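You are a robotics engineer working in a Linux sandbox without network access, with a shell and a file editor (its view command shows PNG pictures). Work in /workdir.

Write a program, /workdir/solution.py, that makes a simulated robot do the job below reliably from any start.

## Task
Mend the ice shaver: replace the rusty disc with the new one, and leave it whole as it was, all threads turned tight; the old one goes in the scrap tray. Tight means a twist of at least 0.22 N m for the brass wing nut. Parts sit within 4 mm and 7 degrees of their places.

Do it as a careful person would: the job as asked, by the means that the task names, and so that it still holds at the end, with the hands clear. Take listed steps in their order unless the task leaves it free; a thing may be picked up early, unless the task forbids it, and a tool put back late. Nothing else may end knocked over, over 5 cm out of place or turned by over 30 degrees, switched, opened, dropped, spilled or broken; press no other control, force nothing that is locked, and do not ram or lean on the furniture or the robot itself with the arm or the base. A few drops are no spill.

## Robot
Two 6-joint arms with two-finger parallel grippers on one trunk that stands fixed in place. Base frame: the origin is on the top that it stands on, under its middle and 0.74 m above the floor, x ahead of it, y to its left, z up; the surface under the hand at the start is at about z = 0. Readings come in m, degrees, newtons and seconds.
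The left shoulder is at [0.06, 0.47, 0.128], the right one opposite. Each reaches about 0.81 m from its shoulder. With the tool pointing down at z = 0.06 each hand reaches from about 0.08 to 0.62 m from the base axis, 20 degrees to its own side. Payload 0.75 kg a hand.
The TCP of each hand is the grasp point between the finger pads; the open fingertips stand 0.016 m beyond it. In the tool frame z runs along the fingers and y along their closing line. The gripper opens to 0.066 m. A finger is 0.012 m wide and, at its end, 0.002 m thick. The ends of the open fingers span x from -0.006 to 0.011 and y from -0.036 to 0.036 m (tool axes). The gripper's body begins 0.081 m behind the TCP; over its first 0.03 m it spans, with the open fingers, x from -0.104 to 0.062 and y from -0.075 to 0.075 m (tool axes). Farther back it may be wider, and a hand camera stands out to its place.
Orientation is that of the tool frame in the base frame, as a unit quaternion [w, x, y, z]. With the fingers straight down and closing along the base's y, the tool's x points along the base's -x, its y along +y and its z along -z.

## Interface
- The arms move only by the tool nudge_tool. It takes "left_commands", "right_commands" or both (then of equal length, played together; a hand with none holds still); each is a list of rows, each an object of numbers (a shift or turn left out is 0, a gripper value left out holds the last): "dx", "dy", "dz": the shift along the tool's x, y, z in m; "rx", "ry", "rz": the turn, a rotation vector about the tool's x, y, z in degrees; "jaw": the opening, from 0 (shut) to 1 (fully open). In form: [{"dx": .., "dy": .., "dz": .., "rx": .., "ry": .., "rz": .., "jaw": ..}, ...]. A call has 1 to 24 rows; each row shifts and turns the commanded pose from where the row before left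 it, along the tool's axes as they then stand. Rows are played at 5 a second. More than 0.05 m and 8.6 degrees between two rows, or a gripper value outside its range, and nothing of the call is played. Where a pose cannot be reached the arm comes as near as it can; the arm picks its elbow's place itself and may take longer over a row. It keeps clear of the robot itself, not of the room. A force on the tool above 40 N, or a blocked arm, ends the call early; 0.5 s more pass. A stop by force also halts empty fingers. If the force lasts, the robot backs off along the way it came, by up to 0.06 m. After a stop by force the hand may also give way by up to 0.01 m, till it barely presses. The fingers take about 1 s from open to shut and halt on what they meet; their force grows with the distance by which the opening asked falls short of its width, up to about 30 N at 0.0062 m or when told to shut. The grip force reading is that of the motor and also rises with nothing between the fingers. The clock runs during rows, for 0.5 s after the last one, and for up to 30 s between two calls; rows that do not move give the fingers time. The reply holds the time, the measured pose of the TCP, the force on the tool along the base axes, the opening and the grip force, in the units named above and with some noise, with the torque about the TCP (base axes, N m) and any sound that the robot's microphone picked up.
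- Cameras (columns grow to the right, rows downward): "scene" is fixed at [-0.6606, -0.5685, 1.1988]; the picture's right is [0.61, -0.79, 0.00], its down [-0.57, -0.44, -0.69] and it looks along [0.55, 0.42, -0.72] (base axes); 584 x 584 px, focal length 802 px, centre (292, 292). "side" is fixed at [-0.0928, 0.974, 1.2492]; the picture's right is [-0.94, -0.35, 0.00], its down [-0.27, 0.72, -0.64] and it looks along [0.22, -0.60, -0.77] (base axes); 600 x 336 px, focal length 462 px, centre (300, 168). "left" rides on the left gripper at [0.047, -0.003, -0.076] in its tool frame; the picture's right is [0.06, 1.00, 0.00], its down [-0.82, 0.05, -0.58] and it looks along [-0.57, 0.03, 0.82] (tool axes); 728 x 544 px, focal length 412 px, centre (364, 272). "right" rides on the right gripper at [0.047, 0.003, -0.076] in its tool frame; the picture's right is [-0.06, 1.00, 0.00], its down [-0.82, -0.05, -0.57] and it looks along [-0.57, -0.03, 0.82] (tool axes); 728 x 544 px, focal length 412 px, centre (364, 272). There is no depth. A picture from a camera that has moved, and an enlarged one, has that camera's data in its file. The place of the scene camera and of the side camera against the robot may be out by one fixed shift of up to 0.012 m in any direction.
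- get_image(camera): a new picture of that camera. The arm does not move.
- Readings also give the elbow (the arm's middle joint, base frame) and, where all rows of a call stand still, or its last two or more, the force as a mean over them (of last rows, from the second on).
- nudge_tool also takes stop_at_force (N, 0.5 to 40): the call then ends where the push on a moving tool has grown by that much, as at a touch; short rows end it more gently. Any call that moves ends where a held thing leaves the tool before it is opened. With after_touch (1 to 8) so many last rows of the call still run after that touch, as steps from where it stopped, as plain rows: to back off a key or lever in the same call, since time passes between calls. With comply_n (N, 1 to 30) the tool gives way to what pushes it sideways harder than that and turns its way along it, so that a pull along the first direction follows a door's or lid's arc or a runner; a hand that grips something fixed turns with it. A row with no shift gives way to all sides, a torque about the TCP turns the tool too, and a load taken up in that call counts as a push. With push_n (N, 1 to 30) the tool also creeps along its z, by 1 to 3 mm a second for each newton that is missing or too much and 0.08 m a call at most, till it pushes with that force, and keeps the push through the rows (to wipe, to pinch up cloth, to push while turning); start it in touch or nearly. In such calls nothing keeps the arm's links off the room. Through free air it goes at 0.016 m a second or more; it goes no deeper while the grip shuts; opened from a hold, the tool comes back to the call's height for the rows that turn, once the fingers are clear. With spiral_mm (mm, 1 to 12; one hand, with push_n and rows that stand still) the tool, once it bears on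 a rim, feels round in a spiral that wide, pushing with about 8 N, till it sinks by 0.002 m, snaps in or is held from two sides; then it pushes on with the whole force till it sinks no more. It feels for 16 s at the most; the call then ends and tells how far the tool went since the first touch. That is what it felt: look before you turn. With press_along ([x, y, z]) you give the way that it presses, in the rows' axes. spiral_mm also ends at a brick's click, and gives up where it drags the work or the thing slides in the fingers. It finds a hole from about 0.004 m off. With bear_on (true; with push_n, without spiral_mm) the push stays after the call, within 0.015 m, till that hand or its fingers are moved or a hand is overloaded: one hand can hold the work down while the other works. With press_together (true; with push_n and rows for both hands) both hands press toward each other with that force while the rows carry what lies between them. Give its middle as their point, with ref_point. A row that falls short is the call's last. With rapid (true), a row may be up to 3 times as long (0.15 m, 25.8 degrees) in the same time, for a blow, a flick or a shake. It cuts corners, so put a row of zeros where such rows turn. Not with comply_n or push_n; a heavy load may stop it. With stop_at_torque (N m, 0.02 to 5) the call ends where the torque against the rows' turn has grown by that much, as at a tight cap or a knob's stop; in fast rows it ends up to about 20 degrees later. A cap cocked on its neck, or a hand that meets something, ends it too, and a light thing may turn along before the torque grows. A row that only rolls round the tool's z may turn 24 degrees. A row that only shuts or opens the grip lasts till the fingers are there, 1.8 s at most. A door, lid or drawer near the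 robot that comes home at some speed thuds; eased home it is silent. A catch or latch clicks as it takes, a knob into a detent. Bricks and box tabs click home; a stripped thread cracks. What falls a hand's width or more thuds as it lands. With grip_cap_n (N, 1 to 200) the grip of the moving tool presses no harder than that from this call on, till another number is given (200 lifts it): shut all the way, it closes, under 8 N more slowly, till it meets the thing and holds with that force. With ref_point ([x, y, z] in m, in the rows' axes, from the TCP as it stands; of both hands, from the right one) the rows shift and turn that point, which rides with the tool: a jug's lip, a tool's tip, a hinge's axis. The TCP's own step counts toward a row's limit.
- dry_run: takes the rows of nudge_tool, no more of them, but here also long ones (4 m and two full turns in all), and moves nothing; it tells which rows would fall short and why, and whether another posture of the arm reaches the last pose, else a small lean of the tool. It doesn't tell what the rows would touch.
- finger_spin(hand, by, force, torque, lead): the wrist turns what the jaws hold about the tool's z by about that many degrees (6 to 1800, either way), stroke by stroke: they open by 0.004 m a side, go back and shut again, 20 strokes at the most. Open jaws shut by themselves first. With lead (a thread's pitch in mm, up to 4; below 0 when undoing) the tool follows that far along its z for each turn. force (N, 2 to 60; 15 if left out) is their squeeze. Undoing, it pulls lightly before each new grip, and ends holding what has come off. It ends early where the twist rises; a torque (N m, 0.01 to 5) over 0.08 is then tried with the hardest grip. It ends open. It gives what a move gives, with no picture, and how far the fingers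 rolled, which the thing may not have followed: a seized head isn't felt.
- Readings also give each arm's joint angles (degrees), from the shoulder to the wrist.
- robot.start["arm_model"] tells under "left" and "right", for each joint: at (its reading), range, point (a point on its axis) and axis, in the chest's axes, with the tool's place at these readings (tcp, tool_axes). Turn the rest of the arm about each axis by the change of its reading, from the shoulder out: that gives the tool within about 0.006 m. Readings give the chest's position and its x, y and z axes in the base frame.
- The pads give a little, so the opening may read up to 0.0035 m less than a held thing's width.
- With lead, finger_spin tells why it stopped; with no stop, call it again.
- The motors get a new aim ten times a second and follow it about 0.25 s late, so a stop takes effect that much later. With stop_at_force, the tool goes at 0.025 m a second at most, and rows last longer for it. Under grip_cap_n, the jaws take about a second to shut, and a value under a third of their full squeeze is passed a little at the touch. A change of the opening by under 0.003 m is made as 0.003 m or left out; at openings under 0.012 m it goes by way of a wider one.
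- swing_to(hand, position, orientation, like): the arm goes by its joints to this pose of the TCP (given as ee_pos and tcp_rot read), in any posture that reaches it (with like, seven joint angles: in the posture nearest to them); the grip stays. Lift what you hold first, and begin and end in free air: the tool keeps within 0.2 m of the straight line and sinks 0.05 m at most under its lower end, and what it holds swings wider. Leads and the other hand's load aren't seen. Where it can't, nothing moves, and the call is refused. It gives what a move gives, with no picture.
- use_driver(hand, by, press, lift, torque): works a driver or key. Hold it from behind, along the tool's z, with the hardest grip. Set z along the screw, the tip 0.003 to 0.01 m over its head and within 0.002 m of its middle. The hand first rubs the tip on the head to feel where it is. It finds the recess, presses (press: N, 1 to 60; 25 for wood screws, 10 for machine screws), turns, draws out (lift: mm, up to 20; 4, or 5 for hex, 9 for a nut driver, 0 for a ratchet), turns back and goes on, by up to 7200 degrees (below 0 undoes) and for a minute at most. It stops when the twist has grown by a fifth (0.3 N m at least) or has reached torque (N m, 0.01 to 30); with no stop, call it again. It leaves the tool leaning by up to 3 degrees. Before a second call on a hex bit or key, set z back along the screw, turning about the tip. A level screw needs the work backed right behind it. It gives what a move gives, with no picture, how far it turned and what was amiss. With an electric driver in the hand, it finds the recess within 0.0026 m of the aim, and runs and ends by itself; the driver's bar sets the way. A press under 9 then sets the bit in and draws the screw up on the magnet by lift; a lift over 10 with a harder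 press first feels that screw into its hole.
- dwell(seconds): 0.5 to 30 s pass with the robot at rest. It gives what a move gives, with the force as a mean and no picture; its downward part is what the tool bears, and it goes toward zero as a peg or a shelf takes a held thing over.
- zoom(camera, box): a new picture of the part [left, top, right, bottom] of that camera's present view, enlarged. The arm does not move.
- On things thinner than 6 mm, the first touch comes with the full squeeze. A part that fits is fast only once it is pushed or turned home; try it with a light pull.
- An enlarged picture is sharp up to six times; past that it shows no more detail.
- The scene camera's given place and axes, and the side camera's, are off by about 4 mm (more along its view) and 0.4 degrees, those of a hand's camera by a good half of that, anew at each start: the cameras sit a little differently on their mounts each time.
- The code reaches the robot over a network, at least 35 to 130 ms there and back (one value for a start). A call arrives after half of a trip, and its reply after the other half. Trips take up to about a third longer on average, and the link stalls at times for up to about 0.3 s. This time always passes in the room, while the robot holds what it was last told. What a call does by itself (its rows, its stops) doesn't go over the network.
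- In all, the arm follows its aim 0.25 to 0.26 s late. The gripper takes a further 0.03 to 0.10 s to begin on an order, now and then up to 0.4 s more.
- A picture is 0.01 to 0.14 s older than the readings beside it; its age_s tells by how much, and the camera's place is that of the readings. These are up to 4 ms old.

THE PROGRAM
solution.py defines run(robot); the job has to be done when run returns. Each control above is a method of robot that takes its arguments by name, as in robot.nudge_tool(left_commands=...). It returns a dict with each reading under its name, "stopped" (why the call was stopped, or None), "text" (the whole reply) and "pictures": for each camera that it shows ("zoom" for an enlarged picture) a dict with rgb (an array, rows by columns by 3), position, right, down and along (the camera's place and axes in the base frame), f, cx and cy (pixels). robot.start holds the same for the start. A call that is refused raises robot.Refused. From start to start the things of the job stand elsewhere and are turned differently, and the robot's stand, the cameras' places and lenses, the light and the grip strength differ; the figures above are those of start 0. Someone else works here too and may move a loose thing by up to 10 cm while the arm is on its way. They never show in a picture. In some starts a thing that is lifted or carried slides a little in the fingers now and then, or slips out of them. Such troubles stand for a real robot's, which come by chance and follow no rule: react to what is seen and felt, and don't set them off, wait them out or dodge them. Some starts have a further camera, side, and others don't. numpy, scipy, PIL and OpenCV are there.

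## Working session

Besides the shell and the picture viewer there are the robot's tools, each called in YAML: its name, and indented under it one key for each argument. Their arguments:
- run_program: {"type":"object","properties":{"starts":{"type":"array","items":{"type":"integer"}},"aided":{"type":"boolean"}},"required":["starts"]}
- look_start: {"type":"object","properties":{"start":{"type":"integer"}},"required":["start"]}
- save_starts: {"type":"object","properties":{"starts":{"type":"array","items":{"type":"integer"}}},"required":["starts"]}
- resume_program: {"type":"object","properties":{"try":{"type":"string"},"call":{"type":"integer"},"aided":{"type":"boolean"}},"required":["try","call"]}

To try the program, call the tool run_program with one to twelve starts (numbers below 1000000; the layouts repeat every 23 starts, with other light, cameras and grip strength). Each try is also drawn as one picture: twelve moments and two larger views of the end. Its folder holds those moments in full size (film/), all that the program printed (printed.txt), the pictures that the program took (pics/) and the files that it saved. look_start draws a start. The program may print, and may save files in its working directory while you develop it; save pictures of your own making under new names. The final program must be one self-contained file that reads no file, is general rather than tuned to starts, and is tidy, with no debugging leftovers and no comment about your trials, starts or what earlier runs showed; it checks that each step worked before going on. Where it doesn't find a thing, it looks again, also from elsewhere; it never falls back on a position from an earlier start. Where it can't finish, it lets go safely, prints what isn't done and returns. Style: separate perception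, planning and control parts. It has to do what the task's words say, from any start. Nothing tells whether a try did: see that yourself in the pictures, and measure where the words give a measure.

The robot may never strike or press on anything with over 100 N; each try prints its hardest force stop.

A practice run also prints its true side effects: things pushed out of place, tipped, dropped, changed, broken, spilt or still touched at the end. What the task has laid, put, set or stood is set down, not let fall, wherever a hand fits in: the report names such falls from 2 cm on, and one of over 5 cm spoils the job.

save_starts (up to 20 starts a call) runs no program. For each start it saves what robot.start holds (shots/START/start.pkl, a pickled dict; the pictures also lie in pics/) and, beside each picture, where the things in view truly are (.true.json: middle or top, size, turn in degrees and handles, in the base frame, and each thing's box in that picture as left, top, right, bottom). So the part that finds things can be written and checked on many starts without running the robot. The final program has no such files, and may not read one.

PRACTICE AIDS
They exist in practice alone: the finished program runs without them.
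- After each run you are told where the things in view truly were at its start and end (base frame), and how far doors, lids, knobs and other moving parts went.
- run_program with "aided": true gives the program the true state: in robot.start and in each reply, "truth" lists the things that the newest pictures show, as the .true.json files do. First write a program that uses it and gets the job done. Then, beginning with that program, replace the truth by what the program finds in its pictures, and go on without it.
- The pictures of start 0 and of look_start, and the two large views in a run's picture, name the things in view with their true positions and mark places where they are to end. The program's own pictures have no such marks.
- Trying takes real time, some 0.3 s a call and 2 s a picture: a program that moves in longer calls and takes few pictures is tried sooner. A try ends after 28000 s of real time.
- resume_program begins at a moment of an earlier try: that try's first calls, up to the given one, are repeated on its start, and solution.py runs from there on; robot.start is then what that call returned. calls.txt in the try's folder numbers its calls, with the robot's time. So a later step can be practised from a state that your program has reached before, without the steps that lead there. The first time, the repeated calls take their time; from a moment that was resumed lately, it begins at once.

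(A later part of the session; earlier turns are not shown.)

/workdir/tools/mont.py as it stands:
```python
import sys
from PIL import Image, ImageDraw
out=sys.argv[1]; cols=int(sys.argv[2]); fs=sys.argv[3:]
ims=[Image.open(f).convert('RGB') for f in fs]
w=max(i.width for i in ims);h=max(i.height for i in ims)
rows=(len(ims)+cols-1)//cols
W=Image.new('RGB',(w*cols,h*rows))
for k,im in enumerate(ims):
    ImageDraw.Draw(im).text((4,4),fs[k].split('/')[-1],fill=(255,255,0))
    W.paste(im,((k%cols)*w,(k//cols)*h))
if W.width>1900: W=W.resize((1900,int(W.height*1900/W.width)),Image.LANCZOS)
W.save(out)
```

resume_program:
  try: "014_start3"
  call: 298
  aided: true

```text
start 3: the program ran to its end; ended at 541 s after 114 calls; force stops 0; side effects: shave worn is still touched; picture: runs/015_start3/film.png
truly, at the start (base frame, m): new disc middle [0.18, 0.316, 0.009], turned -58.0 degrees; ice drum middle [0.13, 0.1, 0.112], turned -90.0 degrees; press spindle middle [0.13, 0.1, 0.146], turned -90.0 degrees; cross bar middle [0.13, 0.1, 0.163], turned -90.0 degrees; hand wheel middle [0.13, 0.099, 0.206], turned -90.0 degrees; brass wing nut middle [0.13, 0.178, 0.174], turned -90.0 degrees; brass wing nut middle [0.13, 0.022, 0.173], turned -90.0 degrees; rusty disc middle [0.13, 0.1, 0.091], turned -90.0 degrees; shave tray top [0.21, -0.27, 0.004], turned -90.0 degrees; shaver leaflet middle [0.496, 0.329, 0.133], turned -82.0 degrees; scrap tray middle [0.21, -0.27, 0.011], turned -90.0 degrees
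truly, at the end (base frame, m): new disc middle [0.18, 0.316, 0.009], turned -58.0 degrees; ice drum middle [0.309, 0.304, 0.026], turned -90.0 degrees; press spindle middle [0.008, 0.271, 0.054], turned -150.0 degrees; cross bar middle [0.291, 0.462, 0.013], turned -90.0 degrees; hand wheel middle [0.297, 0.093, 0.021], turned -90.0 degrees; brass wing nut middle [0.261, 0.217, 0.012], turned 96.0 degrees; brass wing nut middle [0.319, 0.209, 0.012], turned 96.0 degrees; rusty disc middle [0.13, 0.099, 0.205], turned -89.0 degrees; shave tray top [0.21, -0.27, 0.004], turned -90.0 degrees; scrap tray middle [0.21, -0.27, 0.011], turned -90.0 degrees; shaver leaflet middle [0.496, 0.329, 0.133], turned -82.0 degrees
 0.16  0.12  0.18]
settle [-0.12 -1.70 -0.81 -0.43 -0.07  0.28] -> [-0.25  0.13  0.28 -0.01  0.16 -0.08] 4 True
settle [ 0.10  1.01 -0.66  0.28 -0.11  0.24] -> [ 0.13  0.26  0.22 -0.13  0.15 -0.21] 5 True
drum t 497.6 tool [ 48.02  -3.96 135.65] yaw -89.7 w 0.0018 F [-3.0, 7.0, -0.4] M [-0.3, -0.09, 0.01] None
   truth ice drum [0.131, 0.1, 0.112] [0.1, 0.098, 0.052] -90.0 0 [0.086, 0.138]
dr t 500.5 tool [ 48.18  -2.60 158.47] yaw -89.6 w 0.0018 F [-0.1, -1.2, -7.1] M [-0.25, -0.14, 0.02] None
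   truth new disc [0.18, 0.316, 0.009] [0.1, 0.12, 0.018] -58.0 0 [0.0, 0.018]
   truth ice drum [0.131, 0.101, 0.135] [0.1, 0.098, 0.052] -90.0 0 [0.108, 0.161]
   truth rusty disc [0.13, 0.1, 0.091] [0.1, 0.12, 0.018] -90.0 0 [0.082, 0.1]
dr t 504.1 tool [ 48.97  -3.58 237.57] yaw -89.7 w 0.0018 F [-2.5, 8.2, -7.0] M [-0.22, -0.17, 0.03] None
   truth new disc [0.18, 0.316, 0.009] [0.1, 0.12, 0.018] -58.0 0 [0.0, 0.018]
   truth ice drum [0.132, 0.101, 0.214] [0.1, 0.098, 0.052] -90.0 0 [0.187, 0.24]
   truth rusty disc [0.13, 0.1, 0.091] [0.1, 0.12, 0.018] -90.0 0 [0.082, 0.1]
settle [ 2.58 -0.94 -0.38 -0.26 -0.05  0.70] -> [ 0.15 -0.17  0.43 -0.18  0.06  0.39] 4 True
put drum t 515.4 tool [ 225.95  199.52   49.90] yaw -90.0 w 0.0018 F [0.9, -0.7, 5.4] M [0.15, 0.27, -0.07] None
   truth ice drum [0.309, 0.304, 0.026] [0.1, 0.098, 0.052] -90.0 0 [0.0, 0.053]
open t 517.3 tool [ 225.86  199.53   50.01] yaw -90.0 w 0.0297 F [-1.3, 2.2, -0.8] M [0.15, 0.2, -0.05] None
   truth ice drum [0.309, 0.304, 0.026] [0.1, 0.098, 0.052] -90.0 0 [0.0, 0.052]
   truth ice drum [0.309, 0.304, 0.026] [0.1, 0.098, 0.052] -90.0 0 [0.0, 0.052]
SAVED drum call 395
locate left 0.78 557 [-0.31 -0.93 -0.17  0.10 -0.07  0.06] [ 0.70  0.85  0.33  0.22  0.16  0.13]
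settle [-1.56 -1.78  0.72 -0.08  0.04  0.02] -> [ 0.06 -0.34 -0.24  0.03 -0.00 -0.20] 3 True
settle [ 0.32 -0.25  0.82 -0.05 -0.06  0.14] -> [ 0.32 -0.25  0.82 -0.05 -0.06  0.14] 0 True
disc t 534.5 tool [ -0.65  -2.88 103.14] yaw -90.3 w 0.0154 F [0.2, -3.1, 5.7] M [0.34, -0.13, -0.05] None
   truth new disc [0.18, 0.316, 0.009] [0.1, 0.12, 0.018] -58.0 0 [0.0, 0.018]
   truth rusty disc [0.129, 0.1, 0.091] [0.1, 0.12, 0.018] -90.0 0 [0.082, 0.1]
di t 537.8 tool [  0.09  -3.57 133.20] yaw -89.8 w 0.0154 F [0.5, -0.9, -9.1] M [-0.28, 0.03, 0.08] None
   truth new disc [0.18, 0.316, 0.009] [0.1, 0.12, 0.018] -58.0 0 [0.0, 0.018]
   truth rusty disc [0.13, 0.099, 0.121] [0.1, 0.12, 0.018] -90.0 0 [0.111, 0.13]
SAVED disc call 412
```

```bash
cd /workdir/runs/015_start3 && cut -c1-140 printed.txt | grep -v "new disc"; python3 ../../tools/mont.py /tmp/a.png 4 $(ls v*.png | tail -n +8)
```

```text
locate left 0.89 436 [-0.14 -0.74  0.52  0.05  0.01  0.07] [ 0.33  0.43  0.31  0.12  0.09  0.11]
settle [ 0.40 -2.04  2.18 -0.13 -0.12  0.32] -> [-0.17 -0.16 -0.04 -0.03  0.13 -0.27] 3 True
settle [ 0.19  0.68 -1.96 -0.09  0.15 -0.25] -> [ 0.29 -0.18  0.73 -0.19  0.10 -0.29] 1 True
bar t 420.9 tool [  0.22  -2.63 169.98] yaw -89.9 w 0.0277 F [2.7, -12.1, 2.0] M [0.41, 0.18, -0.03] None
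bar t 423.6 tool [  0.12  -3.54 184.99] yaw -90.3 w 0.0277 F [0.1, -1.4, -11.3] M [-0.25, -0.06, 0.02] None
   truth press spindle [0.13, 0.1, 0.146] [0.089, 0.089, 0.109] -90.0 0 [0.092, 0.201]
   truth cross bar [0.13, 0.099, 0.178] [0.184, 0.028, 0.026] -90.0 0 [0.165, 0.191]
bar t 427.3 tool [  0.31  -3.34 229.59] yaw -90.2 w 0.0277 F [0.0, -1.5, -11.6] M [-0.29, 0.07, 0.03] None
   truth press spindle [0.13, 0.1, 0.146] [0.089, 0.089, 0.109] -90.0 0 [0.092, 0.201]
   truth cross bar [0.13, 0.099, 0.223] [0.184, 0.028, 0.026] -90.0 0 [0.209, 0.236]
settle [ 2.31  0.98 -2.34  0.14  0.31  0.23] -> [-0.40 -0.34 -0.25 -0.10  0.32  0.10] 4 True
put bar t 440.4 tool [ 159.92  359.77   20.42] yaw -90.0 w 0.0277 F [-0.8, -0.2, 10.1] M [0.01, 0.47, -0.09] None
   truth cross bar [0.291, 0.462, 0.013] [0.184, 0.028, 0.026] -90.0 0 [0.0, 0.026]
open t 442.3 tool [ 160.13  359.78   20.63] yaw -90.0 w 0.0447 F [-2.7, -0.5, -3.4] M [0.07, -0.21, 0.04] None
   truth cross bar [0.291, 0.462, 0.013] [0.184, 0.028, 0.026] -90.0 0 [0.0, 0.026]
   truth cross bar [0.291, 0.462, 0.013] [0.184, 0.028, 0.026] -90.0 0 [0.0, 0.026]
SAVED bar call 331
locate left 0.93 332 [ 0.08  0.33  0.47 -0.08 -0.01  0.02] [ 0.49  0.65  0.32  0.16  0.12  0.14]
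settle [-0.64  2.29 -0.90  0.15  0.02 -0.44] -> [ 0.38  0.29 -0.23 -0.41 -0.04 -0.16] 3 True
settle [ 0.27 -0.27  2.88 -0.21 -0.02  0.22] -> [ 0.15 -0.02  0.87 -0.17  0.06  0.22] 2 True
spindle t 460.3 tool [ -0.53  -2.17 201.94] yaw -90.2 w 0.0075 F [-0.6, 0.3, -0.3] M [-0.21, 0.01, 0.02] None
   truth press spindle [0.13, 0.1, 0.146] [0.089, 0.089, 0.109] -90.0 0 [0.092, 0.201]
sp t 464.4 tool [ -0.04  -3.26 273.25] yaw -89.7 w 0.0075 F [-1.7, 10.2, -8.9] M [-0.26, -0.04, -0.03] None
   truth ice drum [0.13, 0.1, 0.112] [0.1, 0.098, 0.052] -90.0 0 [0.086, 0.138]
   truth press spindle [0.13, 0.099, 0.218] [0.089, 0.089, 0.109] -90.0 0 [0.163, 0.272]
settle [-1.29 -1.24  1.05 -0.65  0.13 -0.08] -> [ 0.16 -0.36 -0.41  0.06 -0.08 -0.15] 2 True
put spindle t 475.1 tool [-124.60  170.43  110.57] yaw -150.1 w 0.0075 F [0.5, 0.5, 11.6] M [0.23, -0.13, -0.06] None
   truth press spindle [0.008, 0.271, 0.054] [0.089, 0.089, 0.109] -150.0 0 [0.0, 0.109]
open t 477.0 tool [-124.23  169.89  110.61] yaw -150.1 w 0.0306 F [-0.2, -3.0, -0.4] M [0.19, -0.01, 0.01] None
   truth press spindle [0.008, 0.271, 0.054] [0.089, 0.089, 0.109] -150.0 0 [0.0, 0.109]
   truth press spindle [0.008, 0.271, 0.054] [0.089, 0.089, 0.109] -150.0 0 [0.0, 0.109]
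SAVED spindle call 360
locate left 0.76 477 [ 1.59 -0.02  0.45  0.08  0.36  0.02] [ 0.47  0.67  0.34  0.16  0.12  0.18]
settle [-0.12 -1.70 -0.81 -0.43 -0.07  0.28] -> [-0.25  0.13  0.28 -0.01  0.16 -0.08] 4 True
settle [ 0.10  1.01 -0.66  0.28 -0.11  0.24] -> [ 0.13  0.26  0.22 -0.13  0.15 -0.21] 5 True
drum t 497.6 tool [ 48.02  -3.96 135.65] yaw -89.7 w 0.0018 F [-3.0, 7.0, -0.4] M [-0.3, -0.09, 0.01] None
   truth ice drum [0.131, 0.1, 0.112] [0.1, 0.098, 0.052] -90.0 0 [0.086, 0.138]
dr t 500.5 tool [ 48.18  -2.60 158.47] yaw -89.6 w 0.0018 F [-0.1, -1.2, -7.1] M [-0.25, -0.14, 0.02] None
   truth ice drum [0.131, 0.101, 0.135] [0.1, 0.098, 0.052] -90.0 0 [0.108, 0.161]
   truth rusty disc [0.13, 0.1, 0.091] [0.1, 0.12, 0.018] -90.0 0 [0.082, 0.1]
dr t 504.1 tool [ 48.97  -3.58 237.57] yaw -89.7 w 0.0018 F [-2.5, 8.2, -7.0] M [-0.22, -0.17, 0.03] None
   truth ice drum [0.132, 0.101, 0.214] [0.1, 0.098, 0.052] -90.0 0 [0.187, 0.24]
   truth rusty disc [0.13, 0.1, 0.091] [0.1, 0.12, 0.018] -90.0 0 [0.082, 0.1]
settle [ 2.58 -0.94 -0.38 -0.26 -0.05  0.70] -> [ 0.15 -0.17  0.43 -0.18  0.06  0.39] 4 True
put drum t 515.4 tool [ 225.95  199.52   49.90] yaw -90.0 w 0.0018 F [0.9, -0.7, 5.4] M [0.15, 0.27, -0.07] None
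   truth ice drum [0.309, 0.304, 0.026] [0.1, 0.098, 0.052] -90.0 0 [0.0, 0.053]
open t 517.3 tool [ 225.86  199.53   50.01] yaw -90.0 w 0.0297 F [-1.3, 2.2, -0.8] M [0.15, 0.2, -0.05] None
   truth ice drum [0.309, 0.304, 0.026] [0.1, 0.098, 0.052] -90.0 0 [0.0, 0.052]
   truth ice drum [0.309, 0.304, 0.026] [0.1, 0.098, 0.052] -90.0 0 [0.0, 0.052]
SAVED drum call 395
locate left 0.78 557 [-0.31 -0.93 -0.17  0.10 -0.07  0.06] [ 0.70  0.85  0.33  0.22  0.16  0.13]
settle [-1.56 -1.78  0.72 -0.08  0.04  0.02] -> [ 0.06 -0.34 -0.24  0.03 -0.00 -0.20] 3 True
settle [ 0.32 -0.25  0.82 -0.05 -0.06  0.14] -> [ 0.32 -0.25  0.82 -0.05 -0.06  0.14] 0 True
disc t 534.5 tool [ -0.65  -2.88 103.14] yaw -90.3 w 0.0154 F [0.2, -3.1, 5.7] M [0.34, -0.13, -0.05] None
   truth rusty disc [0.129, 0.1, 0.091] [0.1, 0.12, 0.018] -90.0 0 [0.082, 0.1]
di t 537.8 tool [  0.09  -3.57 133.20] yaw -89.8 w 0.0154 F [0.5, -0.9, -9.1] M [-0.28, 0.03, 0.08] None
   truth rusty disc [0.13, 0.099, 0.121] [0.1, 0.12, 0.018] -90.0 0 [0.111, 0.13]
SAVED disc call 412
```

View /tmp/a.png

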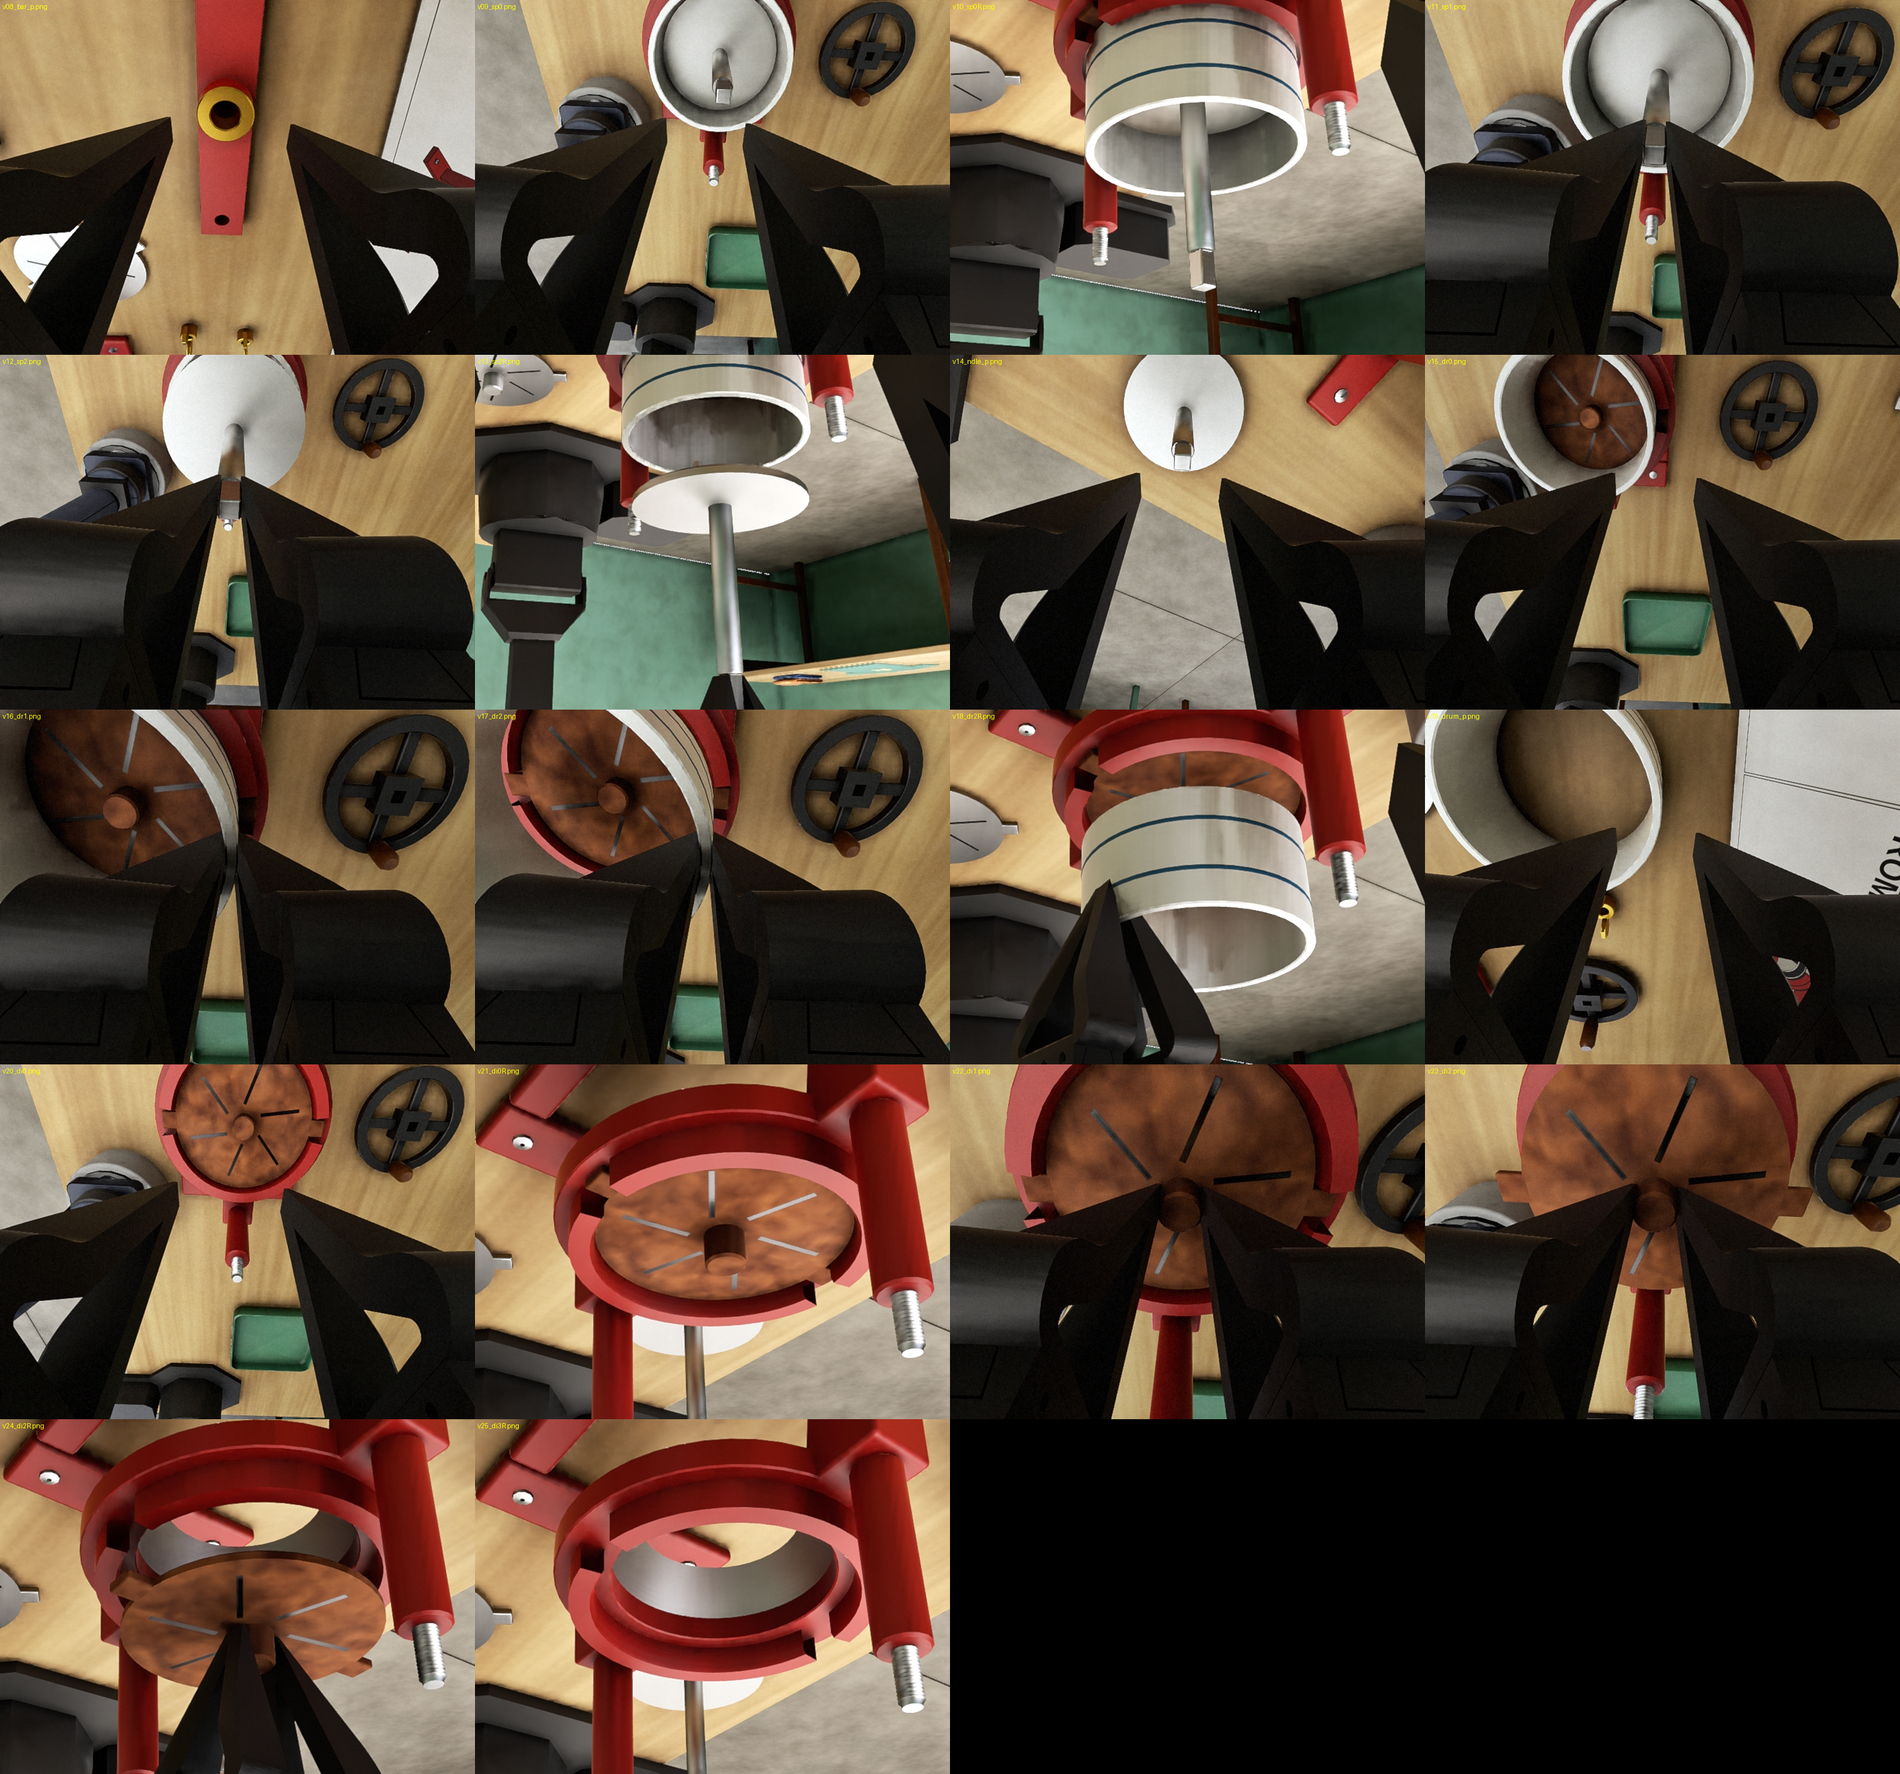

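```bash
cd /workdir; ls; ls src dev tools runs; wc -l src/*.py dev/*.py; cat src/00_head.py src/10_geom.py src/15_chain.py
```

```text
dev
pics
runs
shots
solution.py
src
start0
tools
dev:
__pycache__
base.py
base2.py
bundle.py
kin.py
lib.py
model0.py

runs:
003_start3
004_start3
005_start3
006_start3
007_start10
007_start3
007_start4
008_start3
008_start4
009_start3
009_start4
010_start3
011_start3
012_start3
013_start3
014_start3
015_start3

src:
00_head.py
10_geom.py
15_chain.py
20_shapes.py
30_vision.py
40_calib.py
60_arm.py

tools:
mont.py
   24 src/00_head.py
  174 src/10_geom.py
   48 src/15_chain.py
  111 src/20_shapes.py
  254 src/30_vision.py
   78 src/40_calib.py
  122 src/60_arm.py
   49 dev/base.py
  110 dev/base2.py
   41 dev/bundle.py
   20 dev/kin.py
   19 dev/lib.py
   33 dev/model0.py
 1083 total
"""Replace the rusty disc of a hand-cranked ice shaver.

The left hand takes the shaver apart, lays the parts out on the table, fits the
new disc and builds everything up again; the right hand bins the old disc.
The arms' readings are too coarse for these fits, so each grip and each fit is
guided by the hand's camera: drawings of the parts are matched to its pictures.

Sections: geometry, drawings, perception, planning, control, the job.
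Lengths are in metres, angles in degrees, and a pose is a 4 x 4 matrix.
"""
import copy
from collections import namedtuple

import cv2
import numpy as np
from scipy.spatial import ConvexHull
from scipy.spatial.transform import Rotation

MM = 0.001
UP = np.array([0.0, 0.0, 1.0])


class Failure(Exception):
    """A step did not work."""


# =============================================================================
# Geometry
# =============================================================================

def turn(vector):
    """Rotation matrix of a rotation vector."""
    return cv2.Rodrigues(np.radians(np.asarray(vector, float)))[0]


def turn_vector(matrix):
    return Rotation.from_matrix(matrix).as_rotvec(degrees=True)


def pose(position=(0, 0, 0), rotation=None, yaw=0.0):
    result = np.eye(4)
    result[:3, :3] = turn(yaw * UP) if rotation is None else rotation
    result[:3, 3] = position
    return result


def inverse(frame):
    return pose(-frame[:3, :3].T @ frame[:3, 3], frame[:3, :3].T)


def apply(frame, points):
    return np.asarray(points) @ frame[:3, :3].T + frame[:3, 3]


def shifted(frame, offset):
    return pose(offset) @ frame


def raised(frame, height):
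    return shifted(frame, height * UP)


def motion(twist, pivot):
    """The rigid motion that turns by twist[3:] about pivot and shifts by twist[:3]."""
    rotation = turn(twist[3:])
    return pose(pivot + twist[:3] - rotation @ pivot, rotation)


def difference(goal, frame):
    """Shift and turn, along the world's axes, that take frame to goal."""
    return np.r_[goal[:3, 3] - frame[:3, 3], turn_vector(goal[:3, :3] @ frame[:3, :3].T)]


def yaw_of(frame):
    return float(np.degrees(np.arctan2(frame[1, 0] - frame[0, 1], frame[0, 0] + frame[1, 1])))


def tilt_of(frame):
    return float(np.degrees(np.arccos(np.clip(frame[2, 2], -1, 1))))


def wrap(angle, period=360.0):
    return (angle + period / 2) % period - period / 2


def norm(vector):
    return float(np.linalg.norm(vector))


def unit(vectors):
    return vectors / np.maximum(np.linalg.norm(vectors, axis=-1, keepdims=True), 1e-12)


def sample_segments(starts, ends, spacing):
    """Points and directions at about even spacing along straight segments."""
    spans = ends - starts
    counts = np.maximum(1, np.round(np.linalg.norm(spans, axis=1) / spacing)).astype(int)
    index = np.repeat(np.arange(len(counts)), counts)
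    rank = np.arange(counts.sum()) - np.repeat(np.cumsum(counts) - counts, counts)
    share = (rank + 0.5) / counts[index]
    return starts[index] + share[:, None] * spans[index], unit(spans)[index]


class Hull:
    """A convex solid, given by its corners."""

    def __init__(self, corners, material, trust=1.0):
        self.corners = np.asarray(corners, float)
        self.material, self.trust = material, trust
        hull = ConvexHull(self.corners)
        self.planes = hull.equations[np.unique(hull.equations.round(5), axis=0, return_index=True)[1]]
        pairs = set()
        for facet, neighbours in enumerate(hull.neighbors):
            for corner, other in enumerate(neighbours):
                if hull.equations[facet, :3] @ hull.equations[other, :3] < 0.99:
                    pairs.add(tuple(sorted(np.delete(hull.simplices[facet], corner))))
        self.pairs = np.array(sorted(pairs))
        self.centre = (self.corners.min(0) + self.corners.max(0)) / 2
        self.radius = np.linalg.norm(self.corners - self.centre, axis=1).max()

    def edges(self, eye, spacing):
        return sample_segments(self.corners[self.pairs[:, 0]], self.corners[self.pairs[:, 1]], spacing)

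    def hit(self, eye, rays):
        """Distance to the solid along each ray (inf for a miss) and the normal there."""
        slope = rays @ self.planes[:, :3].T + 1e-15
        reach = -(self.planes[:, :3] @ eye + self.planes[:, 3]) / slope
        entries = np.where(slope < 0, reach, -np.inf)
        entry, leave = entries.max(1), np.where(slope > 0, reach, np.inf).min(1)
        return np.where((entry < leave) & (entry > 0), entry, np.inf), self.planes[entries.argmax(1), :3]


class Tube:
    """An upright cylinder, optionally bored, and optionally slotted along x."""

    def __init__(self, outer, low, high, material, inner=0.0, at=(0, 0), slot=0.0, trust=1.0):
        self.outer, self.inner, self.low, self.high, self.slot = outer, inner, low, high, slot
        self.material, self.trust = material, trust
        self.at = np.array([at[0], at[1], 0.0])
        self.centre = self.at + UP * (low + high) / 2
        self.radius = np.hypot(outer, (high - low) / 2)
        ring = np.radians(np.arange(0, 360, 22.5))
        self.corners = self.at + np.array([[outer * np.cos(a), outer * np.sin(a), z]
                                           for a in ring for z in (low, high)])

    def edges(self, eye, spacing):
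        points, tangents, starts, ends = [], [], [], []
        for radius in (self.outer, self.inner)[:1 + (self.inner > 0)]:
            count = max(12, int(2 * np.pi * radius / spacing))
            angle = (np.arange(count) + 0.5) * 2 * np.pi / count
            angle = angle[np.abs(radius * np.sin(angle)) >= self.slot / 2]
            for z in (self.low, self.high):
                points.append(np.c_[radius * np.cos(angle), radius * np.sin(angle), np.full(len(angle), z)])
                tangents.append(np.c_[-np.sin(angle), np.cos(angle), 0 * angle])
        x, y, _ = eye - self.at
        if np.hypot(x, y) > self.outer * 1.02:
            for side in (-1, 1):
                angle = np.arctan2(y, x) + side * np.arccos(self.outer / np.hypot(x, y))
                rim = (self.outer + 2e-5) * np.array([np.cos(angle), np.sin(angle), 0])
                if abs(rim[1]) >= self.slot / 2:
                    starts.append(rim + self.low * UP)
                    ends.append(rim + self.high * UP)
        if self.slot:
            near, far = (np.sqrt(r ** 2 - self.slot ** 2 / 4) for r in (self.inner, self.outer))
            for sx in (-1, 1):
                for sy in (-1, 1):
                    face = [[sx * r, sy * self.slot / 2, z] for r, z in
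                            ((near, self.low), (far, self.low), (far, self.high), (near, self.high))]
                    starts += face
                    ends += face[1:] + face[:1]
        if starts:
            straight = sample_segments(np.array(starts), np.array(ends), spacing)
            points.append(straight[0])
            tangents.append(straight[1])
        return np.vstack(points) + self.at, np.vstack(tangents)

    def hit(self, eye, rays):
        eye = eye - self.at
        flat = (rays[:, :2] ** 2).sum(1) + 1e-15
        middle = -(rays[:, :2] @ eye[:2]) / flat
        miss = eye[:2] @ eye[:2] - middle ** 2 * flat
        with np.errstate(invalid="ignore"):
            options = [(np.where(rays[:, 2] < 0, self.high, self.low) - eye[2]) / (rays[:, 2] + 1e-15),
                       middle - np.sqrt((self.outer ** 2 - miss) / flat),
                       middle + np.sqrt((self.inner ** 2 - miss) / flat)]
            if self.slot:
                options.append((np.sign(rays[:, 1]) * self.slot / 2 - eye[1]) / (rays[:, 1] + 1e-15))
            reach = np.array(options)
            spots = eye + reach[..., None] * rays
            radius = np.hypot(spots[..., 0], spots[..., 1])
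            solid = ((reach > 0) & (radius < self.outer + 1e-7) & (radius > self.inner - 1e-7)
                     & (spots[..., 2] > self.low - 1e-7) & (spots[..., 2] < self.high + 1e-7)
                     & (np.abs(spots[..., 1]) > self.slot / 2 - 1e-7))
        reach = np.where(solid, reach, np.inf)
        face, each = reach.argmin(0), np.arange(len(rays))
        outward = unit(np.nan_to_num(spots[face, each]) * [1, 1, 0])
        normals = np.array([-np.sign(rays) * UP, outward, -outward, -np.sign(rays) * [0, 1, 0]])
        return reach[face, each], normals[face, each]


class Chain:
    """The six joints of an arm, as the robot itself reckons them."""

    JOINTS = [0, 1, 3, 4, 5, 6]

    def __init__(self, model, chest):
        self.rest = np.array(model["at"])[self.JOINTS]
        self.limits = np.array(model["range"])[self.JOINTS].T + [[1.5], [-1.5]]
        self.points = np.array(model["point"])[self.JOINTS] + chest
        self.axes = unit(np.array(model["axis"])[self.JOINTS])
        self.tip = pose(model["tcp"] + chest, Rotation.from_matrix(np.transpose(model["tool_axes"])).as_matrix())

    def links(self, joints):
        """The tool's pose, and a point on each joint's axis with that axis."""
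        frame, points, axes = np.eye(4), [], []
        for point, axis, angle in zip(self.points, self.axes, joints - self.rest):
            points.append(apply(frame, point))
            axes.append(frame[:3, :3] @ axis)
            frame = frame @ motion(np.r_[0, 0, 0, axis * angle], point)
        return frame @ self.tip, np.array(points), np.array(axes)

    def tool(self, joints):
        return self.links(joints)[0]


WEIGHTS = np.repeat([1 / MM, 1.0], 3)


def twists(points, axes, at):
    """The shift of a point and the turn, per degree of each joint."""
    return np.r_[np.radians(np.cross(axes, at - points)).T, axes.T]


def solve_joints(links, goal, joints, limits=(-np.inf, np.inf)):
    """The joint angles near the given ones that reach goal; at a limit, the lean gives way."""
    for _ in range(20):
        tool, points, axes = links(joints)
        matrix, miss = WEIGHTS[:, None] * twists(points, axes, tool[:3, 3]), WEIGHTS * difference(goal, tool)
        free = np.ones(6, bool)
        for _ in range(2):
            step = np.linalg.solve(matrix.T @ matrix * np.outer(free, free) + 1e-3 * np.eye(6), free * (matrix.T @ miss))
            free &= ~((joints <= limits[0]) & (step < 0) | (joints >= limits[1]) & (step > 0))
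        joints = np.clip(joints + step / max(1, np.abs(step).max() / 25), *limits)
        if np.abs(step).max() < 0.02:
            break
    return joints
```

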